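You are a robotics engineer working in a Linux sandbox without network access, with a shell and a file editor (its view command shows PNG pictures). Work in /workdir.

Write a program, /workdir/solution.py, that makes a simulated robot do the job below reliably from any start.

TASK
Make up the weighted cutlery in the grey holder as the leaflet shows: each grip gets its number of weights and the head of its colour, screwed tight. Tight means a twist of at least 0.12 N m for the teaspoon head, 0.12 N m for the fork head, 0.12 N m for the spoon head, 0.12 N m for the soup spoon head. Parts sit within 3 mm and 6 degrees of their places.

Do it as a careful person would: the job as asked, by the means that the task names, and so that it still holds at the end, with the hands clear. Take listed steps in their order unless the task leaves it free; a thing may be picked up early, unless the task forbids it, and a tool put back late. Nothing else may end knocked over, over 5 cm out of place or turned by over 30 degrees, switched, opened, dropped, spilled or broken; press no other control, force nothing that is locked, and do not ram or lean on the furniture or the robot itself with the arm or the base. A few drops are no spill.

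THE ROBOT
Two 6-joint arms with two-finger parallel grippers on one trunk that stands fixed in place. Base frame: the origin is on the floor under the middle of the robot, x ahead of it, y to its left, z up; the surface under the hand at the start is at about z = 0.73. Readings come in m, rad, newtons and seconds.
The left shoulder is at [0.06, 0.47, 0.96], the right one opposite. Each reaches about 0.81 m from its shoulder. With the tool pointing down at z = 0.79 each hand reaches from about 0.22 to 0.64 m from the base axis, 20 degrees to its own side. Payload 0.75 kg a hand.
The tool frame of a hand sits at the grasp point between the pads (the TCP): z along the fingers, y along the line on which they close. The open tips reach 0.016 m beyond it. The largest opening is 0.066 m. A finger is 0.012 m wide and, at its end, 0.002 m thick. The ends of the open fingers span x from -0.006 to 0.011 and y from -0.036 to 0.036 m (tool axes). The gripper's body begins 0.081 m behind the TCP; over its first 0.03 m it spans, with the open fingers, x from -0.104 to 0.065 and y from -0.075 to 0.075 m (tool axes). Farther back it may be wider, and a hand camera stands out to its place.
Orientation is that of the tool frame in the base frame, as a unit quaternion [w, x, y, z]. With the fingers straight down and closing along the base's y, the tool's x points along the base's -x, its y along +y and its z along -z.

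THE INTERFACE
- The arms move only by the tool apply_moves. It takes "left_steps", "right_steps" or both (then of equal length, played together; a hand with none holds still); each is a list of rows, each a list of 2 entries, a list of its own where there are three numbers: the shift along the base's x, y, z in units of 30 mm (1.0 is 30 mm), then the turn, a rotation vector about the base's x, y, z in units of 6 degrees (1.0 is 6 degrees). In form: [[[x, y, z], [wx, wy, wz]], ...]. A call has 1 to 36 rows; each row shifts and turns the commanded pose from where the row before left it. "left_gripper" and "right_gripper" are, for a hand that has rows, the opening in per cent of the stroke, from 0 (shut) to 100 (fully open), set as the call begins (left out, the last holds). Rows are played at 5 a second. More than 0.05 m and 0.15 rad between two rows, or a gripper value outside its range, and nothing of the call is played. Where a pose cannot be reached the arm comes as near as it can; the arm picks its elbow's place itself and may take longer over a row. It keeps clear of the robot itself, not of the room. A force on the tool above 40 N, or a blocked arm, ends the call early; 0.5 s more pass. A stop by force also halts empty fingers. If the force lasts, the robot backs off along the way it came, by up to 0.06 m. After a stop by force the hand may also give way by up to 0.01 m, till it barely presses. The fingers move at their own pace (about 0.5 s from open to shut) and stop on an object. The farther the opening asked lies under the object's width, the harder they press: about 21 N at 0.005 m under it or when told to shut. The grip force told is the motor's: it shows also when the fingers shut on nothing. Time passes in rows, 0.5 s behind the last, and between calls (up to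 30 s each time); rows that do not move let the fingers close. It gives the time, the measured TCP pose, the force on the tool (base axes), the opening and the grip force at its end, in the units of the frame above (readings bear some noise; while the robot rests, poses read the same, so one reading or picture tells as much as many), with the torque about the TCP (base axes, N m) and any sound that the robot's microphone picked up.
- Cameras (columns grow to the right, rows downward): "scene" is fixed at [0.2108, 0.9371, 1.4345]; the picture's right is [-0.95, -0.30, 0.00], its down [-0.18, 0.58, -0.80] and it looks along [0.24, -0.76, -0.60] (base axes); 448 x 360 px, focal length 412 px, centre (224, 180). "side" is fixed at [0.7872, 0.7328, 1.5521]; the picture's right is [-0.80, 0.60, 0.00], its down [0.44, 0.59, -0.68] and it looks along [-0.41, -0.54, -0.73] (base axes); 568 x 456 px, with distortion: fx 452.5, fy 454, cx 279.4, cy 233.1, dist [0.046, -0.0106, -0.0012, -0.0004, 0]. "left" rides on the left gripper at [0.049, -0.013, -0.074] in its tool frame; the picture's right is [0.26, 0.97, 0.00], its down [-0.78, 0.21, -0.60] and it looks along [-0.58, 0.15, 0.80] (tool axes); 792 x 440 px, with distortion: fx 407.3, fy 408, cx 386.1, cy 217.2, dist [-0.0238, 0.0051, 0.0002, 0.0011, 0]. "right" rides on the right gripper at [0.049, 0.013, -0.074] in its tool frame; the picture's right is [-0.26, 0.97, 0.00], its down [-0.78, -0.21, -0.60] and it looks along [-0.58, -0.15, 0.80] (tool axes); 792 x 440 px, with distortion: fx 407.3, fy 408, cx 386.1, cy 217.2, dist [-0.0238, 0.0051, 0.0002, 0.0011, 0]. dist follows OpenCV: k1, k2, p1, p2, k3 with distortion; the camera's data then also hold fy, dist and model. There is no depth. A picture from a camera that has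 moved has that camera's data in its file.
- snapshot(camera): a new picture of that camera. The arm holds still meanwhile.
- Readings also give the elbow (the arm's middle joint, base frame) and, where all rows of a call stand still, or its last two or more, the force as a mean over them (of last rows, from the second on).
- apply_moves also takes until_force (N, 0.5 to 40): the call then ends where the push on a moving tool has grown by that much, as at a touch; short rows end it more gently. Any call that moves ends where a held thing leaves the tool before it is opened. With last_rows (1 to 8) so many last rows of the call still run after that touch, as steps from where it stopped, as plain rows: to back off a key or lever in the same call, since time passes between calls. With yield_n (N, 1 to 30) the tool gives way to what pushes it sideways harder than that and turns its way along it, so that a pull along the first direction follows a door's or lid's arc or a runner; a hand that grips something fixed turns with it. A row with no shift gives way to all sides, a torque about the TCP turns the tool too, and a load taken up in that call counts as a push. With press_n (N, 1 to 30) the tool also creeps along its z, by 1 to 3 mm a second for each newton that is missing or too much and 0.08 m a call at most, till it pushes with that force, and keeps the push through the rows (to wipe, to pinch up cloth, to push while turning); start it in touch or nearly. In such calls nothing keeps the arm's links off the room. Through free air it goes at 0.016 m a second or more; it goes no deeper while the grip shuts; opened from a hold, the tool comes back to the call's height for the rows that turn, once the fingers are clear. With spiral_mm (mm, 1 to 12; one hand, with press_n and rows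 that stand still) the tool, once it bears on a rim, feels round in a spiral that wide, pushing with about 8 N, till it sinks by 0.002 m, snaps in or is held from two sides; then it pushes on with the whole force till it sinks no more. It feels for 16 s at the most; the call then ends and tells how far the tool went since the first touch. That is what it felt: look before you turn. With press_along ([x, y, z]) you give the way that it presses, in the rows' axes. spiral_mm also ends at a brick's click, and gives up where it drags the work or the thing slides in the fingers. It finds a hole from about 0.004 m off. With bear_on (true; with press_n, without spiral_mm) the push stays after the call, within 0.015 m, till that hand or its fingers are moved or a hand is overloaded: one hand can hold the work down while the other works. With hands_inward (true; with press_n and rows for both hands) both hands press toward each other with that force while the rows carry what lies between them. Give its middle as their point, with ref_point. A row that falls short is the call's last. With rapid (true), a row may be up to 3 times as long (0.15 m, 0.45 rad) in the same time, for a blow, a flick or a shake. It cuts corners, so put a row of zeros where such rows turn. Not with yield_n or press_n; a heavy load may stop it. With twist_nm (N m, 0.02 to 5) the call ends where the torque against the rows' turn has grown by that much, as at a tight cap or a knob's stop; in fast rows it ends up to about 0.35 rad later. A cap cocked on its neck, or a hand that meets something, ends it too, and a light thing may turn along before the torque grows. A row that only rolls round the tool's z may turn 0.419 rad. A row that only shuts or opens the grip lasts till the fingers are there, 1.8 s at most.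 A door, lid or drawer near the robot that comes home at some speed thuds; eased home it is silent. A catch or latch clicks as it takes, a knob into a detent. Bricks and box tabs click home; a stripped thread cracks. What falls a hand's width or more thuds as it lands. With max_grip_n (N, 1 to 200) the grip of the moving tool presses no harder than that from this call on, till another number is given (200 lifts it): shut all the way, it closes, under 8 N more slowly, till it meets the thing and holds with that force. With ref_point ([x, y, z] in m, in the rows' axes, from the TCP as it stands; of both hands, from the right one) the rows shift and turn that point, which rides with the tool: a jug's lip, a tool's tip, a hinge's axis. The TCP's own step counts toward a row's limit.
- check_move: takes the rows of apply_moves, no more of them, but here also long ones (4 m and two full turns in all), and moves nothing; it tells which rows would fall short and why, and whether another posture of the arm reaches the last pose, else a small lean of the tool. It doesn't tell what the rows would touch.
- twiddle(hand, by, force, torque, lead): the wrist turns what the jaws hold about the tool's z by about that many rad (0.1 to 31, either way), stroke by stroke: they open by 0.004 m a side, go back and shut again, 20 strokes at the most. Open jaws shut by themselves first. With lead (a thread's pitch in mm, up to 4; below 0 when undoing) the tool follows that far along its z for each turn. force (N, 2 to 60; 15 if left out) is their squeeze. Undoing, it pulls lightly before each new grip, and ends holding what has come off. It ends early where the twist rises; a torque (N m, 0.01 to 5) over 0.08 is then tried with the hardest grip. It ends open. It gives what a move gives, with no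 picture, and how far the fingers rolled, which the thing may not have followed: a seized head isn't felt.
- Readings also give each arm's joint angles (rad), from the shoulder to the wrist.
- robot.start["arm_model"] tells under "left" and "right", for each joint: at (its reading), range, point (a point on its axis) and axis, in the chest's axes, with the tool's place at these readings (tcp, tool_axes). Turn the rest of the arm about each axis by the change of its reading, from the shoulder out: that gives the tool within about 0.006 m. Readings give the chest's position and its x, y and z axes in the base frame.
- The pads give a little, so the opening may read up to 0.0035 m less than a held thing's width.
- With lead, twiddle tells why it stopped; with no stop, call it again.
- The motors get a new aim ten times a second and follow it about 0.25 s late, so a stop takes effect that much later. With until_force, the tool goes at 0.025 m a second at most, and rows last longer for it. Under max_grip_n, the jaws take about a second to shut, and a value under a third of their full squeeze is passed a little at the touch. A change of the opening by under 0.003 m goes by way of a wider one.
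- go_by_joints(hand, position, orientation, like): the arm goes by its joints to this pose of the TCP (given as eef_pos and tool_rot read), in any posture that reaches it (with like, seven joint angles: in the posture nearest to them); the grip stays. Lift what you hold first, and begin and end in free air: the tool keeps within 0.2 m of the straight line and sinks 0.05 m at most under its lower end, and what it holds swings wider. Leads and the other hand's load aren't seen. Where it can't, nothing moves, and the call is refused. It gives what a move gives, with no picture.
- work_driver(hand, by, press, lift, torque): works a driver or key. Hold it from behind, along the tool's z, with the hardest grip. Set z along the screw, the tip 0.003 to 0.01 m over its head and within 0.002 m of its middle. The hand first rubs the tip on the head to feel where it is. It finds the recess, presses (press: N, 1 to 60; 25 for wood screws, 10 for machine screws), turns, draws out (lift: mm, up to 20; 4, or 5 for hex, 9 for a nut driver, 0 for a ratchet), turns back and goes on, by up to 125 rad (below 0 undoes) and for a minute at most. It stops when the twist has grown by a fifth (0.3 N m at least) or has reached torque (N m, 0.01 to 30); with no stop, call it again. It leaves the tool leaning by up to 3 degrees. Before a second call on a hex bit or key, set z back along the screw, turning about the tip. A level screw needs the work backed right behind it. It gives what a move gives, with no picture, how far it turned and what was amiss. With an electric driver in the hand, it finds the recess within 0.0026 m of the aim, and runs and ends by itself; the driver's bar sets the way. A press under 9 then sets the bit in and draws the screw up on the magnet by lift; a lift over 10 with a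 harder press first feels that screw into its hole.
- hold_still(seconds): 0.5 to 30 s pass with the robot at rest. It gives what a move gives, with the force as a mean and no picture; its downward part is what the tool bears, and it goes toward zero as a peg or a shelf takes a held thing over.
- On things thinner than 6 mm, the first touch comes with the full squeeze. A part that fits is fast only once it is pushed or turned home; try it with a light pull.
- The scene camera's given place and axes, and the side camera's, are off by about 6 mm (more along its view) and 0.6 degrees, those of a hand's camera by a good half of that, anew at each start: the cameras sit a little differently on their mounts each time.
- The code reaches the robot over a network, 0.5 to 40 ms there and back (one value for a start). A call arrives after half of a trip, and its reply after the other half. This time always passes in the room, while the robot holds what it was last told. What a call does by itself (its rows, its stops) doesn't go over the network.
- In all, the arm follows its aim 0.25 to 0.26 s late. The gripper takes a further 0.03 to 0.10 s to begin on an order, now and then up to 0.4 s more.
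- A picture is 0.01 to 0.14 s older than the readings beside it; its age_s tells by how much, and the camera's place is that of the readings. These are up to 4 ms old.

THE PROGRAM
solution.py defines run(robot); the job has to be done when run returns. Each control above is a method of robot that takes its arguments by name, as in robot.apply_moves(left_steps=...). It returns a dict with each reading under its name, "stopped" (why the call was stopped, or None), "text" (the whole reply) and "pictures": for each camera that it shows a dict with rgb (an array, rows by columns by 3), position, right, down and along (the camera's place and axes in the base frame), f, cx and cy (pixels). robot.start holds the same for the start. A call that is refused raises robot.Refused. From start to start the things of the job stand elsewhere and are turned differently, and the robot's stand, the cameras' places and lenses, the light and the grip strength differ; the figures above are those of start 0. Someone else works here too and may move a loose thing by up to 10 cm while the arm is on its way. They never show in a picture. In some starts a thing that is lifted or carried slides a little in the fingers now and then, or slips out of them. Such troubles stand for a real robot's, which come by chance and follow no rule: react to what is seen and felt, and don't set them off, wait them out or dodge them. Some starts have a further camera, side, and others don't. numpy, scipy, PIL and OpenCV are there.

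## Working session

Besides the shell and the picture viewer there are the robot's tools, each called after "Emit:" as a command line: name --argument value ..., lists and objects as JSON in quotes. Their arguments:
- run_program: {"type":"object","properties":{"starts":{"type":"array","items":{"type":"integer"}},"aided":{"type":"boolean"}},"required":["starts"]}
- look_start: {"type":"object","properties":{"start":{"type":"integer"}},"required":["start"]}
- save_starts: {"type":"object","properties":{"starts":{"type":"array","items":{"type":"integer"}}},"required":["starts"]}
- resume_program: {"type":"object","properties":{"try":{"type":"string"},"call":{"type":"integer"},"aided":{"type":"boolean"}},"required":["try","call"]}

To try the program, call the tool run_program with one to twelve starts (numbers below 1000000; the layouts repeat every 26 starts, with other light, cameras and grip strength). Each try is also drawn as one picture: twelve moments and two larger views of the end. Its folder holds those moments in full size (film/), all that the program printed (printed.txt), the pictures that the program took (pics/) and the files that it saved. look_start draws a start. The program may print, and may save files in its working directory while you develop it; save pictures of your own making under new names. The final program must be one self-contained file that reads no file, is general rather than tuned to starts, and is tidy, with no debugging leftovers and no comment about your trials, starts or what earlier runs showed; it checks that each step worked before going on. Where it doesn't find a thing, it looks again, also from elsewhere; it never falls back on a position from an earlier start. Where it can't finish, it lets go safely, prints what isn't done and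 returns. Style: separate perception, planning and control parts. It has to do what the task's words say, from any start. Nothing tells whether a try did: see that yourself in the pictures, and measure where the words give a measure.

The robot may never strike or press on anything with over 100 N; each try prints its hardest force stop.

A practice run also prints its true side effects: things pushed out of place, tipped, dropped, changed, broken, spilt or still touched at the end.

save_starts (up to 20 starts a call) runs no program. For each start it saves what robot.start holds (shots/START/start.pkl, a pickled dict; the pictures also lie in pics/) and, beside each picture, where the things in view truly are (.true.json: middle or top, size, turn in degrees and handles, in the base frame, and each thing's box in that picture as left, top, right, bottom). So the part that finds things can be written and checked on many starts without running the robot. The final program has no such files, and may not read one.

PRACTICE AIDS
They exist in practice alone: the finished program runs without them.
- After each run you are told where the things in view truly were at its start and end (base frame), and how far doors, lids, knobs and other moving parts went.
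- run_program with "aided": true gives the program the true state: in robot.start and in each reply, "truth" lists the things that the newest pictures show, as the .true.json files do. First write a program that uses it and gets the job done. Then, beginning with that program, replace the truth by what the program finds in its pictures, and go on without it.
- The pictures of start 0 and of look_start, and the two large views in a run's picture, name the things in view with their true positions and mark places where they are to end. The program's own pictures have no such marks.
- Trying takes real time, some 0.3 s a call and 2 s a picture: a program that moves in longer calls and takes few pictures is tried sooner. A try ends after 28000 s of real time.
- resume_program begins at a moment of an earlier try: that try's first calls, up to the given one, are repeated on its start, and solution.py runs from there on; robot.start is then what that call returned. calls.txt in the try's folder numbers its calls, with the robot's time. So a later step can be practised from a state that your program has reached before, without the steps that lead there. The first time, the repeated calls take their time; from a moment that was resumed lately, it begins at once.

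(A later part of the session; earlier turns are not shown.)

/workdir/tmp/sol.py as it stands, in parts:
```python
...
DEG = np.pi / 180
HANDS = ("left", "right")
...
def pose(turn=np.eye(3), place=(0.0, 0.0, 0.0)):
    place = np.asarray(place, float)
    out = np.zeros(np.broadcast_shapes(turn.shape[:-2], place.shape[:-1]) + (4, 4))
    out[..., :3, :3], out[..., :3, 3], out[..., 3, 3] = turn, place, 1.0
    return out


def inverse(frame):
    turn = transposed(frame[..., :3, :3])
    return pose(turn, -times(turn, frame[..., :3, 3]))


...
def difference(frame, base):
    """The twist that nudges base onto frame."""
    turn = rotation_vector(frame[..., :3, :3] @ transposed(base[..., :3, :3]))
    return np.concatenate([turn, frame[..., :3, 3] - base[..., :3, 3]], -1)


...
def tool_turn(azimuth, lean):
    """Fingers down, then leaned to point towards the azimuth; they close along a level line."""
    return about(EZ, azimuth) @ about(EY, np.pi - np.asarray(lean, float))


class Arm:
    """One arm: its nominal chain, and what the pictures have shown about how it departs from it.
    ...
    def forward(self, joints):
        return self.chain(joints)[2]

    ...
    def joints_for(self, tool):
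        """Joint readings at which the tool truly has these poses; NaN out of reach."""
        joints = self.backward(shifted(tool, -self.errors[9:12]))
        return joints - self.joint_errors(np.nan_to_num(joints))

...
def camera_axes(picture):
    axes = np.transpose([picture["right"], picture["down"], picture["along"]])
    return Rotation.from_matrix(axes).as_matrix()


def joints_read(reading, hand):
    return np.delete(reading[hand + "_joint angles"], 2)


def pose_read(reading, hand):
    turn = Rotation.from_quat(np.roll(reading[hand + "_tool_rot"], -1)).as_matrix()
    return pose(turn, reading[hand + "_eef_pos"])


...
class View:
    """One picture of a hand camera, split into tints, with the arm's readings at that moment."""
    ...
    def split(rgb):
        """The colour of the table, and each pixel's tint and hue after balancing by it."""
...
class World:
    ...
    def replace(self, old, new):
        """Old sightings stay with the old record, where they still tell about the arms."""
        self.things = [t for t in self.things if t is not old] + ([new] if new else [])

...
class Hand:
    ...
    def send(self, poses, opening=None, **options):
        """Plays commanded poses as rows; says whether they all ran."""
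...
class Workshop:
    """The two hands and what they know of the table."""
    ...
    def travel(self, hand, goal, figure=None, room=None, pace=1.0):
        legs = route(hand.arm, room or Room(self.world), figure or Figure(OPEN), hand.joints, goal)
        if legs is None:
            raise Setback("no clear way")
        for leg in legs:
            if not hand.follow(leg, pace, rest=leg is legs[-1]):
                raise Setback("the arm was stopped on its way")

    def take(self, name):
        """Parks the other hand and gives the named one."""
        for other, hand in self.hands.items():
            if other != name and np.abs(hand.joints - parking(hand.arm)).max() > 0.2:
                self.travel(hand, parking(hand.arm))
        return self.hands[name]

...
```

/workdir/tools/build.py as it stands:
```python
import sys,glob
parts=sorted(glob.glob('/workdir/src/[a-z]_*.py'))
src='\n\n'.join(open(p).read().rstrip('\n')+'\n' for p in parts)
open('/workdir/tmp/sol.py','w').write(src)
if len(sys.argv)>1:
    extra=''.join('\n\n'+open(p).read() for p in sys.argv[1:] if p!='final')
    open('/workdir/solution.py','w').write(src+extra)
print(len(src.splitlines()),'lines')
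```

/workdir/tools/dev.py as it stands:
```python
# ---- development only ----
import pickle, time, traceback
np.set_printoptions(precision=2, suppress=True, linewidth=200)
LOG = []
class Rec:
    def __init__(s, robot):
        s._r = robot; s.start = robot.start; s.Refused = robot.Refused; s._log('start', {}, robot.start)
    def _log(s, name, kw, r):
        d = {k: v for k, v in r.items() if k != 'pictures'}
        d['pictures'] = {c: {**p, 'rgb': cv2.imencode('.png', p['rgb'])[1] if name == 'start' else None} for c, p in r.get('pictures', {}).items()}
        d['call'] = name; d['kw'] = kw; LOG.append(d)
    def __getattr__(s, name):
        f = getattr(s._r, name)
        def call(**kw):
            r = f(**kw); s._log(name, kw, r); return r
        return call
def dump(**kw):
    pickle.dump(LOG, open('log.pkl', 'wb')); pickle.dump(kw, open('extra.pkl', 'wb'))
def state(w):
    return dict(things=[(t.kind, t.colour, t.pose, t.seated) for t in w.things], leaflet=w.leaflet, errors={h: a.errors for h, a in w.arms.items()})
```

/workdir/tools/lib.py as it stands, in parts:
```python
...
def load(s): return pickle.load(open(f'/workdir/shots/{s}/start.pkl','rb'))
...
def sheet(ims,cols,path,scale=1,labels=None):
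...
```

Emit:
run_program --starts '[0,9]' --aided true

```text
start 0: the program ran to its end; ended at 120 s after 50 calls; force stops 0; side effects: none; picture: runs/006_start0/film.png
truly, at the start (base frame, m): cutlery grip middle [0.384, 0.183, 0.784], turned -23.0 degrees; grip weight middle [0.443, -0.228, 0.74], turned -121.0 degrees; cutlery grip middle [0.412, 0.318, 0.784], turned -119.0 degrees; grip weight middle [0.543, 0.236, 0.74], turned 174.0 degrees; grip weight middle [0.664, -0.188, 0.74], turned 42.0 degrees; cutlery grip middle [0.367, 0.127, 0.784], turned 34.0 degrees; grip weight middle [0.318, 0.426, 0.74], turned -53.0 degrees; grip weight middle [0.388, -0.041, 0.74], turned -118.0 degrees; grip weight middle [0.472, 0.529, 0.74], turned 69.0 degrees; cutlery grip middle [0.657, 0.439, 0.784], turned -129.0 degrees; grip weight middle [0.576, -0.228, 0.74], turned 152.0 degrees; grip weight middle [0.579, 0.275, 0.74], turned 40.0 degrees; grip weight middle [0.278, -0.163, 0.74], turned 180.0 degrees; grip weight middle [0.583, 0.157, 0.74], turned 173.0 degrees; teaspoon head middle [0.356, 0.03, 0.781], turned -52.0 degrees; fork head middle [0.561, 0.035, 0.799], turned -84.0 degrees
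truly, at the end (base frame, m): cutlery grip middle [0.384, 0.183, 0.784], turned -23.0 degrees; grip weight middle [0.443, -0.228, 0.74], turned -121.0 degrees; cutlery grip middle [0.412, 0.318, 0.784], turned -119.0 degrees; grip weight middle [0.543, 0.236, 0.74], turned 174.0 degrees; grip weight middle [0.664, -0.188, 0.74], turned 42.0 degrees; cutlery grip middle [0.367, 0.127, 0.784], turned 34.0 degrees; grip weight middle [0.318, 0.426, 0.74], turned -53.0 degrees; grip weight middle [0.388, -0.041, 0.74], turned -118.0 degrees; grip weight middle [0.472, 0.529, 0.74], turned 69.0 degrees; cutlery grip middle [0.657, 0.439, 0.784], turned -129.0 degrees; grip weight middle [0.576, -0.228, 0.74], turned 152.0 degrees; grip weight middle [0.579, 0.275, 0.74], turned 40.0 degrees; grip weight middle [0.278, -0.163, 0.74], turned 180.0 degrees; grip weight middle [0.583, 0.157, 0.74], turned 173.0 degrees; teaspoon head middle [0.356, 0.03, 0.781], turned -52.0 degrees; fork head middle [0.561, 0.035, 0.799], turned -84.0 degrees
survey 121.62677574157715 [4, 10, 3, 1] []
Traceback (most recent call last):
  File "solution.py", line 1302, in run
    h.send(np.array([a.forward(q + d)] * 1))
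    ~~~~~~^^^^^^^^^^^^^^^^^^^^^^^^^^^^^^^^^^
  File "solution.py", line 1180, in send
    self.reading = self.robot.apply_moves(**{self.name + "_steps": rows}, **options)
                   ~~~~~~~~~~~~~~~~~~~~~~^^^^^^^^^^^^^^^^^^^^^^^^^^^^^^^^^^^^^^^^^^^
  File "solution.py", line 1281, in call
    r = f(**kw); s._log(name, kw, r); return r
Refused: row 1 steps farther than a row can; nothing moved

start 9: the program ran to its end; ended at 116 s after 50 calls; force stops 0; side effects: none; picture: runs/006_start9/film.png
truly, at the start (base frame, m): cutlery grip middle [0.48, 0.361, 0.784], turned 57.0 degrees; grip weight middle [0.461, -0.38, 0.74], turned 116.0 degrees; cutlery grip middle [0.557, 0.149, 0.784], turned 11.0 degrees; grip weight middle [0.677, 0.383, 0.74], turned 88.0 degrees; grip weight middle [0.605, 0.051, 0.74], turned 73.0 degrees; cutlery grip middle [0.427, 0.367, 0.784], turned -79.0 degrees; grip weight middle [0.569, 0.081, 0.74], turned 170.0 degrees; grip weight middle [0.311, -0.34, 0.74], turned 12.0 degrees; grip weight middle [0.491, 0.276, 0.74], turned 82.0 degrees; cutlery grip middle [0.275, 0.123, 0.784], turned 42.0 degrees; grip weight middle [0.566, -0.081, 0.74], turned -95.0 degrees; grip weight middle [0.345, 0.096, 0.74], turned -94.0 degrees; grip weight middle [0.328, -0.059, 0.74], turned 8.0 degrees; grip weight middle [0.497, 0.217, 0.74], turned -117.0 degrees; teaspoon head middle [0.744, -0.303, 0.781], turned 124.0 degrees; fork head middle [0.61, -0.152, 0.799], turned -91.0 degrees
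truly, at the end (base frame, m): cutlery grip middle [0.48, 0.361, 0.784], turned 57.0 degrees; grip weight middle [0.461, -0.38, 0.74], turned 116.0 degrees; cutlery grip middle [0.557, 0.149, 0.784], turned 11.0 degrees; grip weight middle [0.677, 0.383, 0.74], turned 88.0 degrees; grip weight middle [0.605, 0.051, 0.74], turned 73.0 degrees; cutlery grip middle [0.427, 0.367, 0.784], turned -79.0 degrees; grip weight middle [0.569, 0.081, 0.74], turned 170.0 degrees; grip weight middle [0.311, -0.34, 0.74], turned 12.0 degrees; grip weight middle [0.491, 0.276, 0.74], turned 82.0 degrees; cutlery grip middle [0.275, 0.123, 0.784], turned 42.0 degrees; grip weight middle [0.566, -0.081, 0.74], turned -95.0 degrees; grip weight middle [0.345, 0.096, 0.74], turned -94.0 degrees; grip weight middle [0.328, -0.059, 0.74], turned 8.0 degrees; grip weight middle [0.497, 0.217, 0.74], turned -117.0 degrees; teaspoon head middle [0.744, -0.303, 0.781], turned 124.0 degrees; fork head middle [0.61, -0.152, 0.799], turned -91.0 degrees
survey 118.21727800369263 [4, 10, 4, 1] ['red head']
Traceback (most recent call last):
  File "solution.py", line 1302, in run
    h.send(np.array([a.forward(q + d)] * 1))
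    ~~~~~~^^^^^^^^^^^^^^^^^^^^^^^^^^^^^^^^^^
  File "solution.py", line 1180, in send
    self.reading = self.robot.apply_moves(**{self.name + "_steps": rows}, **options)
                   ~~~~~~~~~~~~~~~~~~~~~~^^^^^^^^^^^^^^^^^^^^^^^^^^^^^^^^^^^^^^^^^^^
  File "solution.py", line 1281, in call
    r = f(**kw); s._log(name, kw, r); return r
Refused: row 1 steps farther than a row can; nothing moved
```

```bash
cd /workdir; ls runs/006_start0/pics | head -30 | tr '\n' ' '; cat >> tools/off.py <<'EOF'
def loadrun(run):
    d=f'/workdir/runs/{run}'; L=pickle.load(open(d+'/log.pkl','rb')); last={}
    for i,l in enumerate(L):
        for c,p in l['pictures'].items():
            if p['rgb'] is not None: p['rgb']=cv2.imdecode(p['rgb'],1)
            else: p['file']=f'{d}/pics/{i:03d}_{c}.png'
        last={**last,**l}; L[i]=last
    return L,pickle.load(open(d+'/extra.pkl','rb'))
def pic(l):
    (c,p),=l['pictures'].items()
    if p['rgb'] is None: p['rgb']=np.array(Image.open(p['file']).convert('RGB'))
    return c,p
def runviews(run,n=None):
    L,X=loadrun(run); arms={h:Arm(h,L[0]) for h in HANDS}; V=[]
    for i,l in enumerate(L):
        if l['call']=='snapshot' and (n is None or len(V)<n):
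            c,p=pic(l); v=View(arms[c],l,p); v.call=i; V.append(v)
    return L,X,arms,V
EOF
cat > tmp/e2.py <<'EOF'
def run(robot):
    robot = Rec(robot); t0 = time.time(); F = []
    w = Workshop(robot)
    try:
        for name in HANDS:
            h = w.take(name); a = h.arm
            for r, lean in ((0.33, 0), (0.56, 45)):
                az = -np.sign(a.shoulder[1]) * 0.6
                q = a.joints_for(pose(tool_turn(az, lean * DEG), a.shoulder + [r * np.cos(az), r * np.sin(az), 0.04]))
                w.travel(h, q); p = 0
                for d in (0.04, 0, -0.04, 0, 0.004, 0.008, 0.012, 0.008, 0.004, 0, -0.004, -0.008, -0.012, -0.016, -0.02):
                    h.send(a.forward(q + np.linspace(p, d, 4)[1:, None] if abs(p - d) > .01 else q[None] + d)); p = d
                    q1 = h.joints; F.append((name, r, d, q + d - q1, h.reading[name + '_force'], h.reading[name + '_torque']))
                    if d in (0.04, -0.04, -0.02):
                        h.reading = robot.hold_still(seconds=3); F.append((name, r, 'w', q + d - h.joints, h.reading[name + '_force'], h.reading[name + '_torque']))
    except Exception:
        traceback.print_exc()
    dump(F=F, **state(w.world))
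EOF
python3 tools/build.py tools/dev.py tmp/e2.py
./py - <<'EOF'
from off import *
L,X,arms,V=runviews('006_start0')
sheet([v.rgb for v in V],4,'/workdir/tmp/a.png',.6,[v.call for v in V])
EOF
```

```text
000_left.json 000_left.png 000_right.json 000_right.png 000_scene.json 000_scene.png 000_side.json 000_side.png 004_left.json 004_left.png 006_left.json 006_left.png 009_left.json 009_left.png 011_left.json 011_left.png 014_left.json 014_left.png 016_left.json 016_left.png 020_right.json 020_right.png 023_right.json 023_right.png 025_right.json 025_right.png 028_right.json 028_right.png 030_right.json 030_right.png 1264 linesTraceback (most recent call last):
  File "<stdin>", line 2, in <module>
  File "/workdir/tools/off.py", line 54, in runviews
    c,p=pic(l); v=View(arms[c],l,p); v.call=i; V.append(v)
        ~~~^^^
  File "/workdir/tools/off.py", line 48, in pic
    if p['rgb'] is None: p['rgb']=np.array(Image.open(p['file']).convert('RGB'))
                                           ~~~~~~~~~~^^^^^^^^^^^
    fp = builtins.open(filename, "rb")
FileNotFoundError: [Errno 2] No such file or directory: '/workdir/runs/006_start0/pics/003_left.png'
```

Emit:
run_program --starts '[3]'

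```text
start 3: the program ran to its end; ended at 110 s after 78 calls; force stops 0; side effects: none; picture: runs/007_start3/film.png
truly, at the start (base frame, m): cutlery grip middle [0.476, 0.356, 0.784], turned 144.0 degrees; grip weight middle [0.631, 0.047, 0.74], turned 121.0 degrees; cutlery grip middle [0.57, 0.423, 0.784], turned -64.0 degrees; grip weight middle [0.601, 0.1, 0.74], turned 133.0 degrees; grip weight middle [0.314, -0.223, 0.74], turned -137.0 degrees; cutlery grip middle [0.609, -0.02, 0.784], turned -164.0 degrees; grip weight middle [0.39, 0.056, 0.74], turned -2.0 degrees; grip weight middle [0.271, -0.208, 0.74], turned -46.0 degrees; grip weight middle [0.579, 0.31, 0.74], turned -85.0 degrees; cutlery grip middle [0.556, 0.239, 0.784], turned -24.0 degrees; grip weight middle [0.347, 0.107, 0.74], turned -17.0 degrees; grip weight middle [0.618, 0.23, 0.74], turned 168.0 degrees; grip weight middle [0.422, -0.1, 0.74], turned -77.0 degrees; grip weight middle [0.231, 0.269, 0.74], turned 118.0 degrees; teaspoon head middle [0.358, -0.133, 0.781], turned 46.0 degrees; fork head middle [0.594, -0.136, 0.799], turned -103.0 degrees
truly, at the end (base frame, m): cutlery grip middle [0.476, 0.356, 0.784], turned 144.0 degrees; grip weight middle [0.631, 0.047, 0.74], turned 121.0 degrees; cutlery grip middle [0.57, 0.423, 0.784], turned -64.0 degrees; grip weight middle [0.601, 0.1, 0.74], turned 133.0 degrees; grip weight middle [0.314, -0.223, 0.74], turned -137.0 degrees; cutlery grip middle [0.609, -0.02, 0.784], turned -164.0 degrees; grip weight middle [0.39, 0.056, 0.74], turned -2.0 degrees; grip weight middle [0.271, -0.208, 0.74], turned -46.0 degrees; grip weight middle [0.579, 0.31, 0.74], turned -85.0 degrees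; cutlery grip middle [0.556, 0.239, 0.784], turned -24.0 degrees; grip weight middle [0.347, 0.107, 0.74], turned -17.0 degrees; grip weight middle [0.618, 0.23, 0.74], turned 168.0 degrees; grip weight middle [0.422, -0.1, 0.74], turned -77.0 degrees; grip weight middle [0.231, 0.269, 0.74], turned 118.0 degrees; teaspoon head middle [0.358, -0.133, 0.781], turned 46.0 degrees; fork head middle [0.594, -0.136, 0.799], turned -103.0 degrees
```

View /workdir/tmp/a.png

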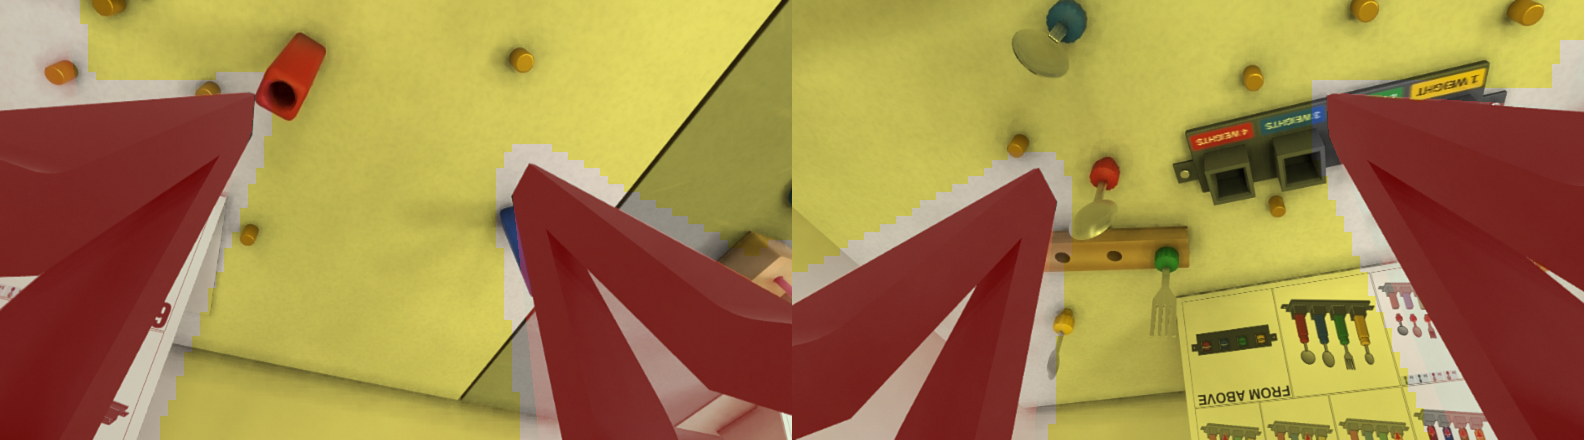

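```bash
cd /workdir; sed -i 's/{i:03d}_{c}.png/{i+1:03d}_{c}.png/' tools/off.py; head -8 runs/006_start0/calls.txt | cut -c1-200; ./py - <<'EOF'
from off import *
L,X,arms,V=runviews('006_start0')
sheet([v.rgb for v in V],4,'/workdir/tmp/a.png',.6,[v.call for v in V])
L,X=loadrun('007_start3')
np.set_printoptions(precision=1)
for n,r,d,e,f,t in X['F'][:36]+X['F'][36:42]+X['F'][54:60]: print(n[0],r,d,e*1000,f,t)
EOF
```

```text
1 3.7 s apply_moves
2 6.2 s apply_moves
3 6.2 s snapshot
4 9.9 s apply_moves
5 10.0 s snapshot
6 13.5 s apply_moves
7 13.5 s snapshot
8 16.4 s apply_movesTraceback (most recent call last):
  File "<stdin>", line 2, in <module>
  File "/workdir/tools/off.py", line 54, in runviews
    c,p=pic(l); v=View(arms[c],l,p); v.call=i; V.append(v)
        ~~~^^^
  File "/workdir/tools/off.py", line 48, in pic
    if p['rgb'] is None: p['rgb']=np.array(Image.open(p['file']).convert('RGB'))
                                           ~~~~~~~~~~^^^^^^^^^^^
    fp = builtins.open(filename, "rb")
FileNotFoundError: [Errno 2] No such file or directory: '/workdir/runs/006_start0/pics/008_left.png'
```

View /workdir/tmp/a.png

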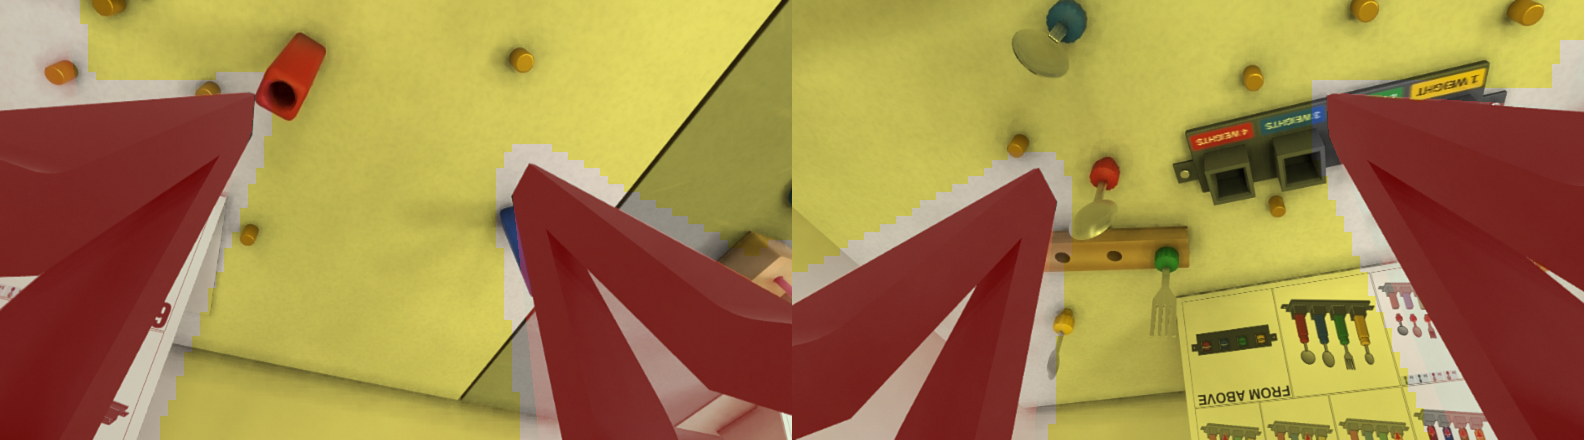

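```bash
cd /workdir && python3 - <<'EOF'
s=open('tools/off.py').read()
s=s.replace("last={}\n","last={}\n    files=iter(sorted((f for f in glob.glob(d+'/pics/*.png') if not os.path.basename(f).startswith('000')),key=lambda f:int(os.path.basename(f).split('_')[0])))\n")
s=s.replace("p['file']=f'{d}/pics/{i+1:03d}_{c}.png'","p['file']=next(files,None)")
open('tools/off.py','w').write(s)
EOF
./py - <<'EOF'
from off import *
L,X,arms,V=runviews('006_start0')
sheet([v.rgb for v in V],4,'/workdir/tmp/a.png',.6,[v.call for v in V])
L,X=loadrun('007_start3')
np.set_printoptions(precision=1)
for n,r,d,e,f,t in X['F'][:36]+X['F'][36:42]+X['F'][54:60]: print(n[0],r,d,e*1000,f,t)
EOF
```

```text
l 0.33 0.04 [ 13.   10.7  10.6  -9.9 -13.7  11.5] [1.0, 0.5, 1.3] [-0.03, -0.09, 0.0]
l 0.33 w [ 11.4   9.4   9.   -9.5 -15.2   9.9] [-0.4, -0.9, 0.8] [-0.02, -0.09, 0.0]
l 0.33 0 [  7.5 -16.    7.4 -17.1 -26.    7.7] [1.7, -2.1, -1.7] [0.05, 0.12, 0.01]
l 0.33 -0.04 [ 10.7 -16.7   5.5 -24.4 -23.8  13.9] [1.1, -0.7, -2.5] [0.06, 0.13, 0.03]
l 0.33 w [ 12.  -13.4   6.5 -22.2 -18.6  16.7] [1.9, -1.4, -0.5] [-0.02, 0.1, 0.05]
l 0.33 0 [ 14.7   8.2  10.9 -12.6 -11.3  18.3] [-0.3, 0.8, 0.8] [-0.03, -0.12, -0.01]
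l 0.33 0.004 [ 13.6   9.5   8.3 -14.   -8.9  18.4] [1.0, 0.2, 1.6] [-0.05, -0.15, -0.02]
l 0.33 0.008 [ 15.2   9.4  10.9 -16.  -12.3  21.2] [0.7, -0.9, 1.3] [-0.04, -0.09, 0.0]
l 0.33 0.012 [ 10.8   9.5  10.2 -13.9 -11.5  10.8] [0.0, 0.5, 0.7] [-0.03, -0.1, -0.01]
l 0.33 0.008 [  9.1   4.1   5.4 -19.  -17.1  11.3] [-0.4, 0.3, 1.3] [0.0, 0.02, -0.03]
l 0.33 0.004 [  5.8   0.2   2.7 -15.9 -20.5   6.6] [-1.4, 1.6, -2.6] [-0.04, 0.0, 0.0]
l 0.33 0 [  7.7  -2.9   3.  -18.  -24.    8. ] [-2.0, 1.4, -2.7] [-0.01, 0.1, 0.01]
l 0.33 -0.004 [ 11.3  -7.8  -0.3 -21.5 -19.8  11.6] [0.2, -0.6, -1.7] [0.02, 0.11, 0.07]
l 0.33 -0.008 [  8.8  -9.4   1.1 -17.6 -19.2  11.9] [1.3, -1.2, -1.0] [0.01, 0.04, 0.0]
l 0.33 -0.012 [ 13.2 -13.1   1.8 -23.8 -21.5  16.7] [0.2, -0.4, -2.2] [0.01, 0.05, 0.05]
l 0.33 -0.016 [ 10.9 -13.    0.3 -22.5 -21.   11.4] [0.4, -0.8, -1.3] [0.01, 0.13, 0.03]
l 0.33 -0.02 [  9.6 -12.7  -0.6 -23.4 -21.   17.7] [0.5, -1.0, -2.6] [0.01, 0.15, 0.03]
l 0.33 w [  9.6 -11.7   1.7 -20.3 -20.9  17.1] [0.9, -1.0, -1.4] [0.0, 0.06, 0.01]
l 0.56 0.04 [  8.7   8.2   1.2 -39.2  -5.6  46.8] [1.4, -0.1, 1.7] [-0.05, -0.13, -0.05]
l 0.56 w [  8.7   6.8  -3.4 -42.4  -3.4  43.9] [0.3, 0.6, 1.4] [0.01, -0.03, -0.01]
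l 0.56 0 [  7.8 -19.6  -9.  -50.2 -16.3  44.6] [0.4, -0.9, -3.4] [0.0, 0.04, 0.0]
l 0.56 -0.04 [  8.5 -21.9  -6.9 -64.9 -22.   65.3] [1.1, 0.0, -2.9] [0.01, 0.1, 0.0]
l 0.56 w [  8.1 -19.2  -4.5 -63.1 -16.   63. ] [2.2, -3.0, -0.8] [0.09, 0.04, -0.04]
l 0.56 0 [  6.8  11.3  -4.  -43.5  -4.8  49.3] [-0.2, -0.8, 2.5] [0.07, -0.04, -0.04]
l 0.56 0.004 [  9.3   8.1  -1.5 -47.6 -12.7  51.9] [-1.8, 1.1, 0.5] [-0.09, -0.09, 0.01]
l 0.56 0.008 [  8.5   8.6  -0.2 -44.4  -9.8  51.1] [0.4, 0.4, 2.4] [0.11, 0.07, -0.06]
l 0.56 0.012 [ 11.7   8.2  -1.7 -51.9  -6.4  54.5] [0.1, 0.4, 1.0] [0.02, -0.05, 0.04]
l 0.56 0.008 [  7.4   3.4  -4.8 -50.3 -13.5  48.2] [-1.8, 2.0, 0.2] [-0.08, 0.0, 0.02]
l 0.56 0.004 [  4.8  -0.9  -6.3 -51.2 -14.5  46.2] [-2.6, 2.4, -0.2] [0.01, 0.08, 0.01]
l 0.56 0 [  6.4  -4.8  -4.9 -55.1 -17.2  53. ] [-3.5, 1.9, -1.9] [-0.09, -0.05, -0.01]
l 0.56 -0.004 [  6.   -8.2  -4.6 -54.1 -19.9  56.5] [-1.1, 0.7, -0.3] [0.04, 0.05, 0.0]
l 0.56 -0.008 [  3.3 -11.4  -9.9 -41.8  -9.5  37.8] [1.2, -0.4, -1.5] [-0.04, 0.06, 0.04]
l 0.56 -0.012 [  4.1 -15.3  -8.8 -49.6 -13.8  46.1] [-1.1, 0.5, -2.1] [-0.02, 0.12, 0.02]
l 0.56 -0.016 [  5.9 -19.5  -8.2 -50.4 -13.2  51.7] [2.7, -0.9, -2.0] [-0.01, 0.15, 0.01]
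l 0.56 -0.02 [  9.1 -20.9  -6.9 -63.  -19.3  61.5] [-0.1, -1.1, -2.8] [-0.03, -0.08, 0.03]
l 0.56 w [  8.6 -19.1  -6.2 -59.7 -15.6  59.4] [1.1, -0.3, -2.8] [0.02, -0.08, 0.01]
r 0.33 0.04 [14.5 11.  10.4 -9.4 -7.6 18.8] [0.9, -0.3, 0.6] [0.04, -0.14, -0.01]
r 0.33 w [ 14.2  11.7   7.  -10.1  -6.9  19.3] [0.5, 0.5, 0.4] [0.01, -0.07, 0.03]
r 0.33 0 [  5.6 -15.5   3.5 -18.5 -20.1   8.7] [0.1, 1.2, -2.0] [0.02, 0.11, -0.01]
r 0.33 -0.04 [  8.8 -17.7   4.6 -23.4 -18.2  15.6] [0.2, 0.1, -2.4] [-0.03, 0.13, 0.0]
r 0.33 w [  8.5 -16.3   7.5 -22.4 -18.6  15.1] [0.5, 1.0, -1.0] [-0.03, 0.1, -0.04]
r 0.33 0 [  9.5   9.7  12.6 -11.4 -10.6  12.8] [0.2, -0.1, 1.7] [0.02, -0.12, 0.01]
r 0.56 0.04 [  9.9   6.    9.4 -33.4 -10.7  40.9] [0.5, 0.3, 1.0] [0.06, -0.13, 0.0]
r 0.56 w [ 10.2   6.3   3.5 -35.6  -7.   43.1] [0.7, -0.2, 0.8] [0.02, -0.12, -0.01]
r 0.56 0 [  3.4 -25.1  -4.7 -37.6  -8.1  39. ] [1.1, 1.0, -2.5] [-0.07, 0.09, -0.01]
r 0.56 -0.04 [  5.6 -28.7   1.7 -58.5 -19.4  58.6] [1.5, 0.4, -2.2] [-0.08, 0.07, 0.03]
r 0.56 w [  6.2 -27.    3.6 -60.5 -18.   59.2] [1.3, 1.6, -2.6] [-0.08, 0.02, 0.0]
r 0.56 0 [  7.5   8.7   1.6 -37.   -4.2  38.5] [0.0, -0.9, 2.4] [0.07, -0.03, 0.01]
```

```bash
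cd /workdir && ./py - <<'EOF'
from off import *
L,X=loadrun('006_start0'); U=np.r_[[1/DEG]*3,[1000]*3]
np.set_printoptions(precision=3)
for h in HANDS:
    a=Arm(h,L[0]); A=[];B=[];C=[];D=[]
    for i,l in enumerate(L):
        if l['call']=='snapshot' and h in l['pictures']:
            p=l['pictures'][h]; f=a.forward(joints_read(l,h)); r=pose_read(l,h); c=pose(camera_axes(p),p['position'])@inverse(a.mount)
            A.append(difference(r,f)*U);B.append(difference(c,f)*U);C.append(difference(c,r)*U); D.append(difference(r,pose_read(L[i-1],h))*U)
    for n,x in(('read-fk',A),('cam-fk',B),('cam-read',C),('snap-move',D)): print(h,n,np.mean(x,0),np.std(x,0))
L,X=loadrun('007_start3')
np.set_printoptions(precision=1)
for h in HANDS:
    a=Arm(h,L[0])
    for i,l in enumerate(L):
        if l['call']=='hold_still' and h+'_steps' in L[i-1]['kw']: print(h,(joints_read(l,h)-joints_read(L[i-1],h))*1000,difference(pose_read(l,h),pose_read(L[i-1],h))*U,difference(a.forward(joints_read(l,h)),a.forward(joints_read(L[i-1],h)))*U)
print(L[3]['text'])
EOF
```

```text
left read-fk [-0.021 -0.064 -0.002 -0.145 -0.142  0.052] [0.063 0.058 0.073 0.138 0.312 0.236]
left cam-fk [-0.02  -0.06   0.003  0.928  0.47   0.299] [0.05  0.064 0.033 0.67  0.707 0.325]
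left cam-read [0.001 0.005 0.005 1.073 0.612 0.247] [0.038 0.039 0.047 0.71  0.773 0.213]
left snap-move [0. 0. 0. 0. 0. 0.] [0. 0. 0. 0. 0. 0.]
right read-fk [ 0.047 -0.009 -0.035 -0.148  0.087 -0.052] [0.058 0.056 0.08  0.229 0.23  0.303]
right cam-fk [ 0.048 -0.025 -0.035  0.654 -0.037 -0.128] [0.041 0.056 0.053 0.573 0.35  0.298]
right cam-read [ 0.001 -0.017  0.     0.801 -0.123 -0.077] [0.048 0.031 0.049 0.587 0.361 0.119]
right snap-move [0. 0. 0. 0. 0. 0.] [0. 0. 0. 0. 0. 0.]
left [1. 3. 2. 2. 2. 0.] [ 0.2  0.2 -0.  -0.8  0.1 -0.8] [ 0.1  0.4 -0.  -1.1 -0.1 -1.4]
left [ 0. -4.  0. -1. -5. -2.] [-0.2 -0.5 -0.1  1.4  0.2  1.6] [-0.2 -0.5 -0.1  0.7 -0.2  1.5]
left [-2. -2. -1.  0.  0. -1.] [ 0.  -0.3  0.   0.8  0.2  1. ] [-0.1 -0.1  0.1  0.5  0.5  1. ]
left [-2.  2.  4.  5.  2.  0.] [-0.1  0.3  0.2 -0.9  0.3 -2.3] [ 0.1  0.5  0.2 -0.8  1.3 -2.9]
left [ 0. -1. -4.  1. -7. -2.] [-0.3 -0.5  0.   0.9 -0.6  3.5] [-0.3 -0.6 -0.1  1.4 -0.9  3.4]
left [ 0. -2. -2.  0.  0.  0.] [-0.1 -0.3  0.   0.5 -0.3  1.8] [-0.1 -0.2  0.   0.3 -0.2  2. ]
right [0. 0. 4. 0. 2. 0.] [-0.   0.1  0.  -0.8 -0.3 -0.7] [-0.2  0.3  0.  -1.2 -0.9 -1. ]
right [ 0. -1. -2.  0.  0.  0.] [ 0.1 -0.2 -0.   0.5  0.2  1.4] [ 0.1 -0.1 -0.   0.4  0.2  1. ]
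right [ 0. -2. -4. -2.  0.  0.] [ 0.1 -0.1  0.   0.4  0.   1.2] [ 0.1 -0.3  0.   1.   0.2  1.9]
right [0. 1. 4. 0. 0. 0.] [-0.   0.1  0.  -0.8 -0.6 -1.7] [-0.2  0.2 -0.  -0.9 -0.6 -2.2]
right [ 0. -1. -2.  0.  0. -2.] [ 0.2 -0.2 -0.   0.5  0.1  2. ] [ 0.  -0.2  0.1  0.3  0.2  1.5]
right [ 0. -2. -2.  0.  0.  0.] [ 0.1 -0.2  0.1  0.5  0.3  1.9] [ 0.1 -0.2  0.   0.3  0.2  2. ]
time: 7.1
left_eef_pos: [0.307, 0.2789, 0.9833]
left_tool_rot: [-0.061, 0.289, 0.955, -0.005]
left_force: [1.0, 0.5, 1.3]
left_torque: [-0.03, -0.09, 0.0]
left_grip_width: 0.0663
left_grip_force: 0.0
left_joint angles: [0.627, -0.047, 0.0, 1.89, 0.049, 1.41, 0.028]
left_elbow: [0.099, 0.4401, 1.2634]
right_eef_pos: [0.2991, -0.4984, 1.0531]
right_tool_rot: [-0.003, -0.002, 1.0, 0.009]
right_force: [3.3, -0.5, 1.2]
right_torque: [-0.01, 0.12, -0.04]
right_grip_width: 0.0661
right_grip_force: 0.1
right_joint angles: [-0.133, -0.384, 0.0, 1.979, 0.016, 1.555, -0.136]
right_elbow: [-0.0002, -0.4618, 1.2594]
left joints allow a turn about the tool's z of: [2.967, -2.967]
chest position: [-0.0001, 0.0001, 0.9601]
chest axes: [[1.0, 0.0, 0.0], [0.0, 1.0, 0.0], [0.0, 0.0, 1.0]]
```

View /workdir/tmp/a.png

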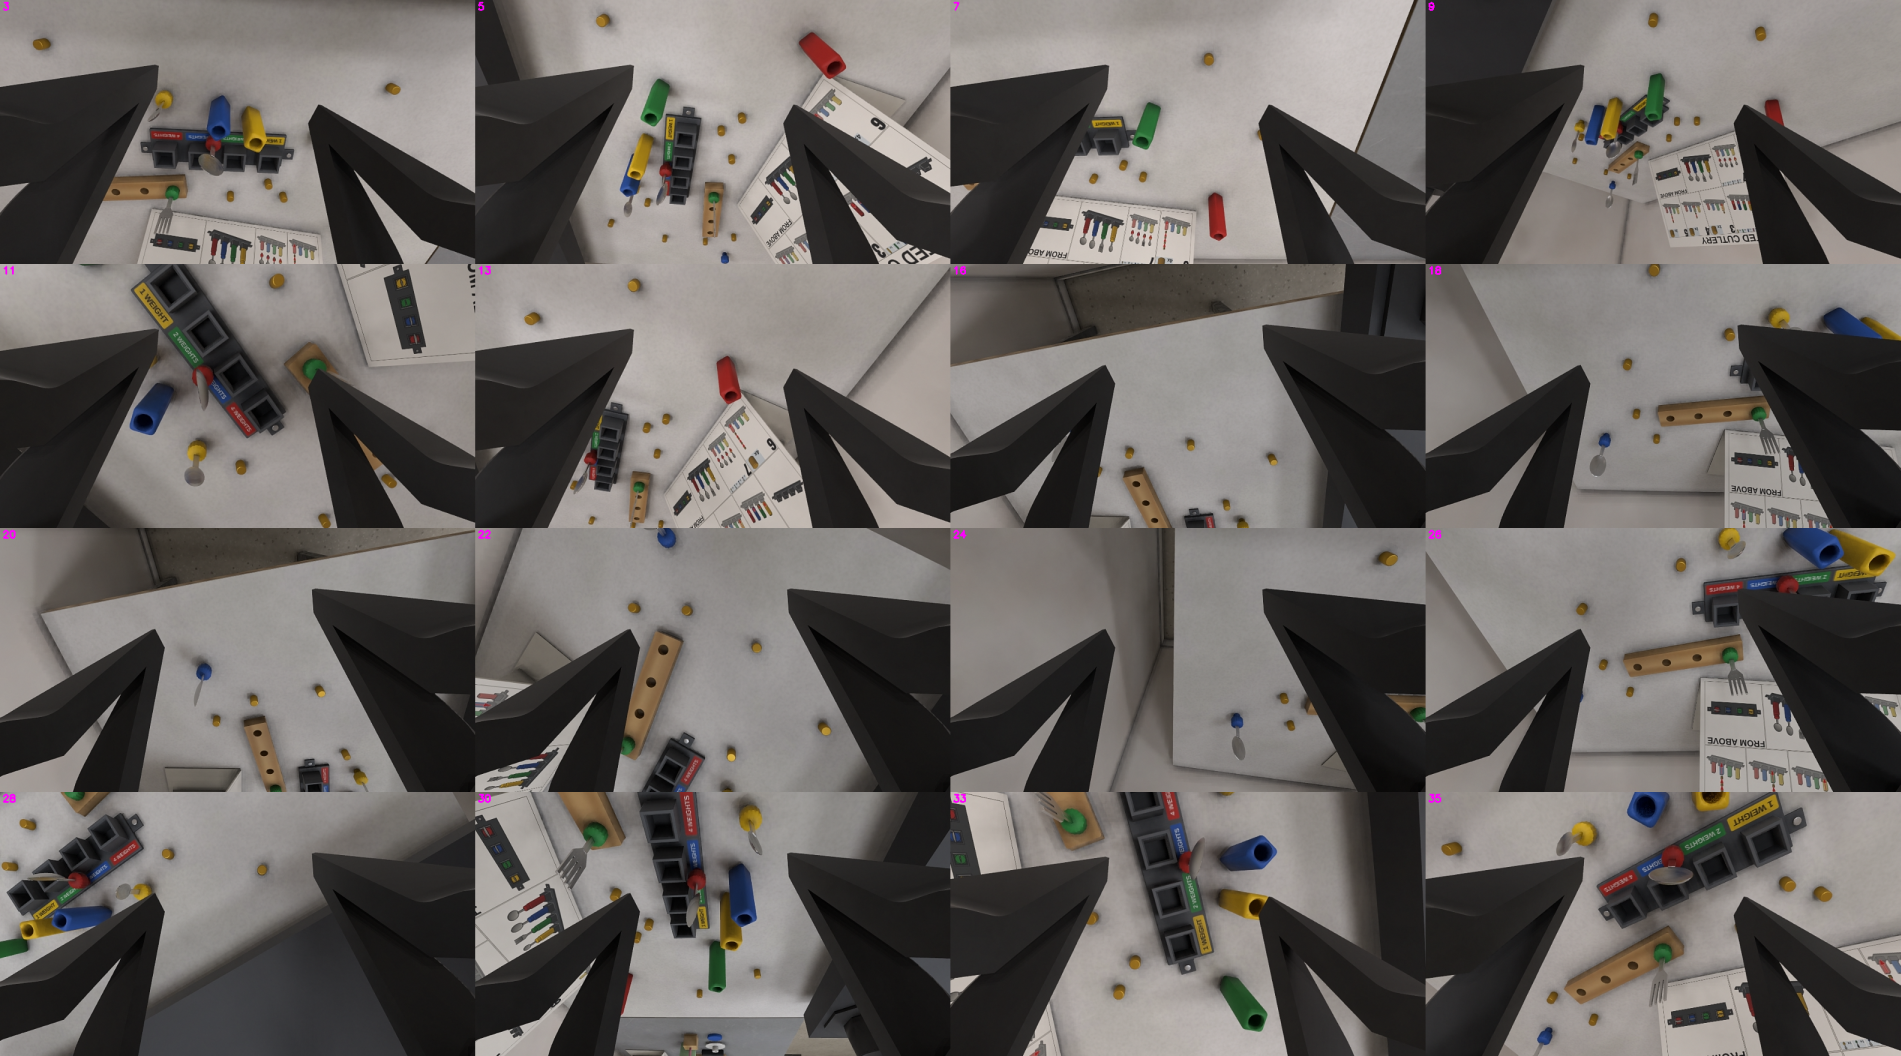

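```bash
cd /workdir && for r in 006_start0 006_start9 007_start3; do echo $r; ls -l --time-style=full-iso runs/$r runs/$r/pics/000_left.png | awk '{print $7,$9}' | cut -c1-8,19-; done; ./py - <<'EOF'
from off import *
L,X=loadrun('007_start3')
np.set_printoptions(precision=0)
F=iter(X['F']); k=0
out=[]
idx=[i for i,l in enumerate(L)]
# align: walk backwards
F=X['F']; calls=[]
i=len(L)-1
for n,r,d,e,f,t in F[::-1]:
    while not(L[i]['call']=='hold_still' if d=='w' else (n+'_steps' in L[i]['kw'] and len(L[i]['kw'][n+'_steps'])<=3)): i-=1
    calls.append(i); i-=1
for (n,r,d,e,f,t),i in zip(F,calls[::-1]):
    a=Arm(n,L[0]); 
    if d==0.04: q0=joints_read(L[i],n)-.04
    dd=d if d!='w' else dd
    if n=='left' or r>.5: print(n[0],r,d,(q0+dd-joints_read(L[i],n))*1000,end=' | ' if k%3<2 else '\n'); k+=1
EOF
```

```text
006_start0
00:00:00 runs/006_start0/pics/000_left.png
 
 
 
00:00:00 calls.txt
17:04:14 extra.pkl
17:04:25 film
00:00:00 film.png
17:04:14 log.pkl
17:03:11 pics
17:04:14 printed.txt
17:01:35 solution.py
006_start9
00:00:00 runs/006_start9/pics/000_left.png
 
 
 
00:00:00 calls.txt
17:04:15 extra.pkl
17:04:27 film
00:00:00 film.png
17:04:15 log.pkl
17:03:09 pics
17:04:15 printed.txt
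17:01:35 solution.py
007_start3
00:00:00 runs/007_start3/pics/000_left.png
 
 
 
00:00:00 calls.txt
17:07:05 extra.pkl
17:07:19 film
00:00:00 film.png
17:07:05 log.pkl
17:05:15 pics
17:05:15 printed.txt
17:05:14 solution.py
l 0.33 0.04 [0. 0. 0. 0. 0. 0.] | l 0.33 w [-1. -3. -2. -2. -2.  0.] | l 0.33 0 [ -5. -28.  -4.  -8. -14.  -2.]
l 0.33 -0.04 [ -1. -28.  -5. -15. -10.   4.] | l 0.33 w [ -1. -24.  -5. -14.  -5.   6.] | l 0.33 0 [ 2. -3. -0. -5.  2.  7.]
l 0.33 0.004 [-1. -3. -1. -4.  2.  6.] | l 0.33 0.008 [ 2. -2. -1. -6.  1.  8.] | l 0.33 0.012 [-1. -2. -0. -7.  1.  0.]
l 0.33 0.008 [ -4.  -7.  -6. -11.  -4.  -1.] | l 0.33 0.004 [ -8. -11.  -7.  -6.  -8.  -5.] | l 0.33 0 [ -6. -15.  -7.  -8. -12.  -3.]
l 0.33 -0.004 [ -2. -19. -11. -12.  -8.   0.] | l 0.33 -0.008 [ -4. -22. -10.  -9.  -6.   1.] | l 0.33 -0.012 [ -1. -26.  -9. -13. -10.   4.]
l 0.33 -0.016 [ -1. -24.  -9. -12.  -9.   0.] | l 0.33 -0.02 [ -4. -25. -11. -13.  -8.   5.] | l 0.33 w [ -2. -23. -10. -13.  -8.   6.]
l 0.56 0.04 [0. 0. 0. 0. 0. 0.] | l 0.56 w [ 2. -2. -4. -5. -2.  0.] | l 0.56 0 [  0. -28. -11. -15. -14.   4.]
l 0.56 -0.04 [ -0. -29.  -9. -24. -19.  18.] | l 0.56 w [ -0. -28.  -5. -25. -12.  20.] | l 0.56 0 [-1.  4. -7. -6.  0.  6.]
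l 0.56 0.004 [ 1.  1. -3. -8. -8.  6.] | l 0.56 0.008 [ 0. -1. -1. -4. -6.  5.] | l 0.56 0.012 [  4.  -0.  -2. -10.  -4.   9.]
l 0.56 0.008 [  0.  -6.  -8. -12.  -9.   3.] | l 0.56 0.004 [ -3. -10.  -8. -11.  -8.   3.] | l 0.56 0 [ -1. -14.  -7. -12. -12.   4.]
l 0.56 -0.004 [ -2. -18.  -6. -16. -16.  12.] | l 0.56 -0.008 [ -4. -20. -10.  -6.  -6.  -4.] | l 0.56 -0.012 [ -5. -24. -10. -10. -10.   1.]
l 0.56 -0.016 [ -2. -28.  -9.  -8.  -9.   5.] | l 0.56 -0.02 [  1. -29. -10. -25. -13.  19.] | l 0.56 w [  1. -27.  -8. -25. -13.  19.]
r 0.56 0.04 [0. 0. 0. 0. 0. 0.] | r 0.56 w [ 0. -1. -4.  0.  0.  0.] | r 0.56 0 [ -7. -33. -12. -10.  -1.   2.]
r 0.56 -0.04 [ -5. -34.  -7. -25. -12.  16.] | r 0.56 w [ -5. -33.  -5. -25. -12.  18.] | r 0.56 0 [-3. -0. -7.  1.  4. -7.]
r 0.56 0.004 [ 1.  1. -5. -4.  5. -3.] | r 0.56 0.008 [  1.  -0.  -6. -11.   7.   6.] | r 0.56 0.012 [ 0. -2. -6. -8.  6.  3.]
r 0.56 0.008 [ -4.  -6. -10. -11.   3.  -1.] | r 0.56 0.004 [ -6. -10. -14. -15.  -1.   1.] | r 0.56 0 [ -5. -14. -12. -19.  -6.   9.]
r 0.56 -0.004 [ -4. -18. -16. -17.  -7.   7.] | r 0.56 -0.008 [ -8. -22. -15. -11.  -2.   1.] | r 0.56 -0.012 [ -7. -26. -17. -15.  -3.   7.]
r 0.56 -0.016 [ -5. -28. -13. -21.  -5.  12.] | r 0.56 -0.02 [ -6. -32. -13. -23.  -6.  13.] | r 0.56 w [ -6. -30. -11. -23.  -6.  13.]
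```

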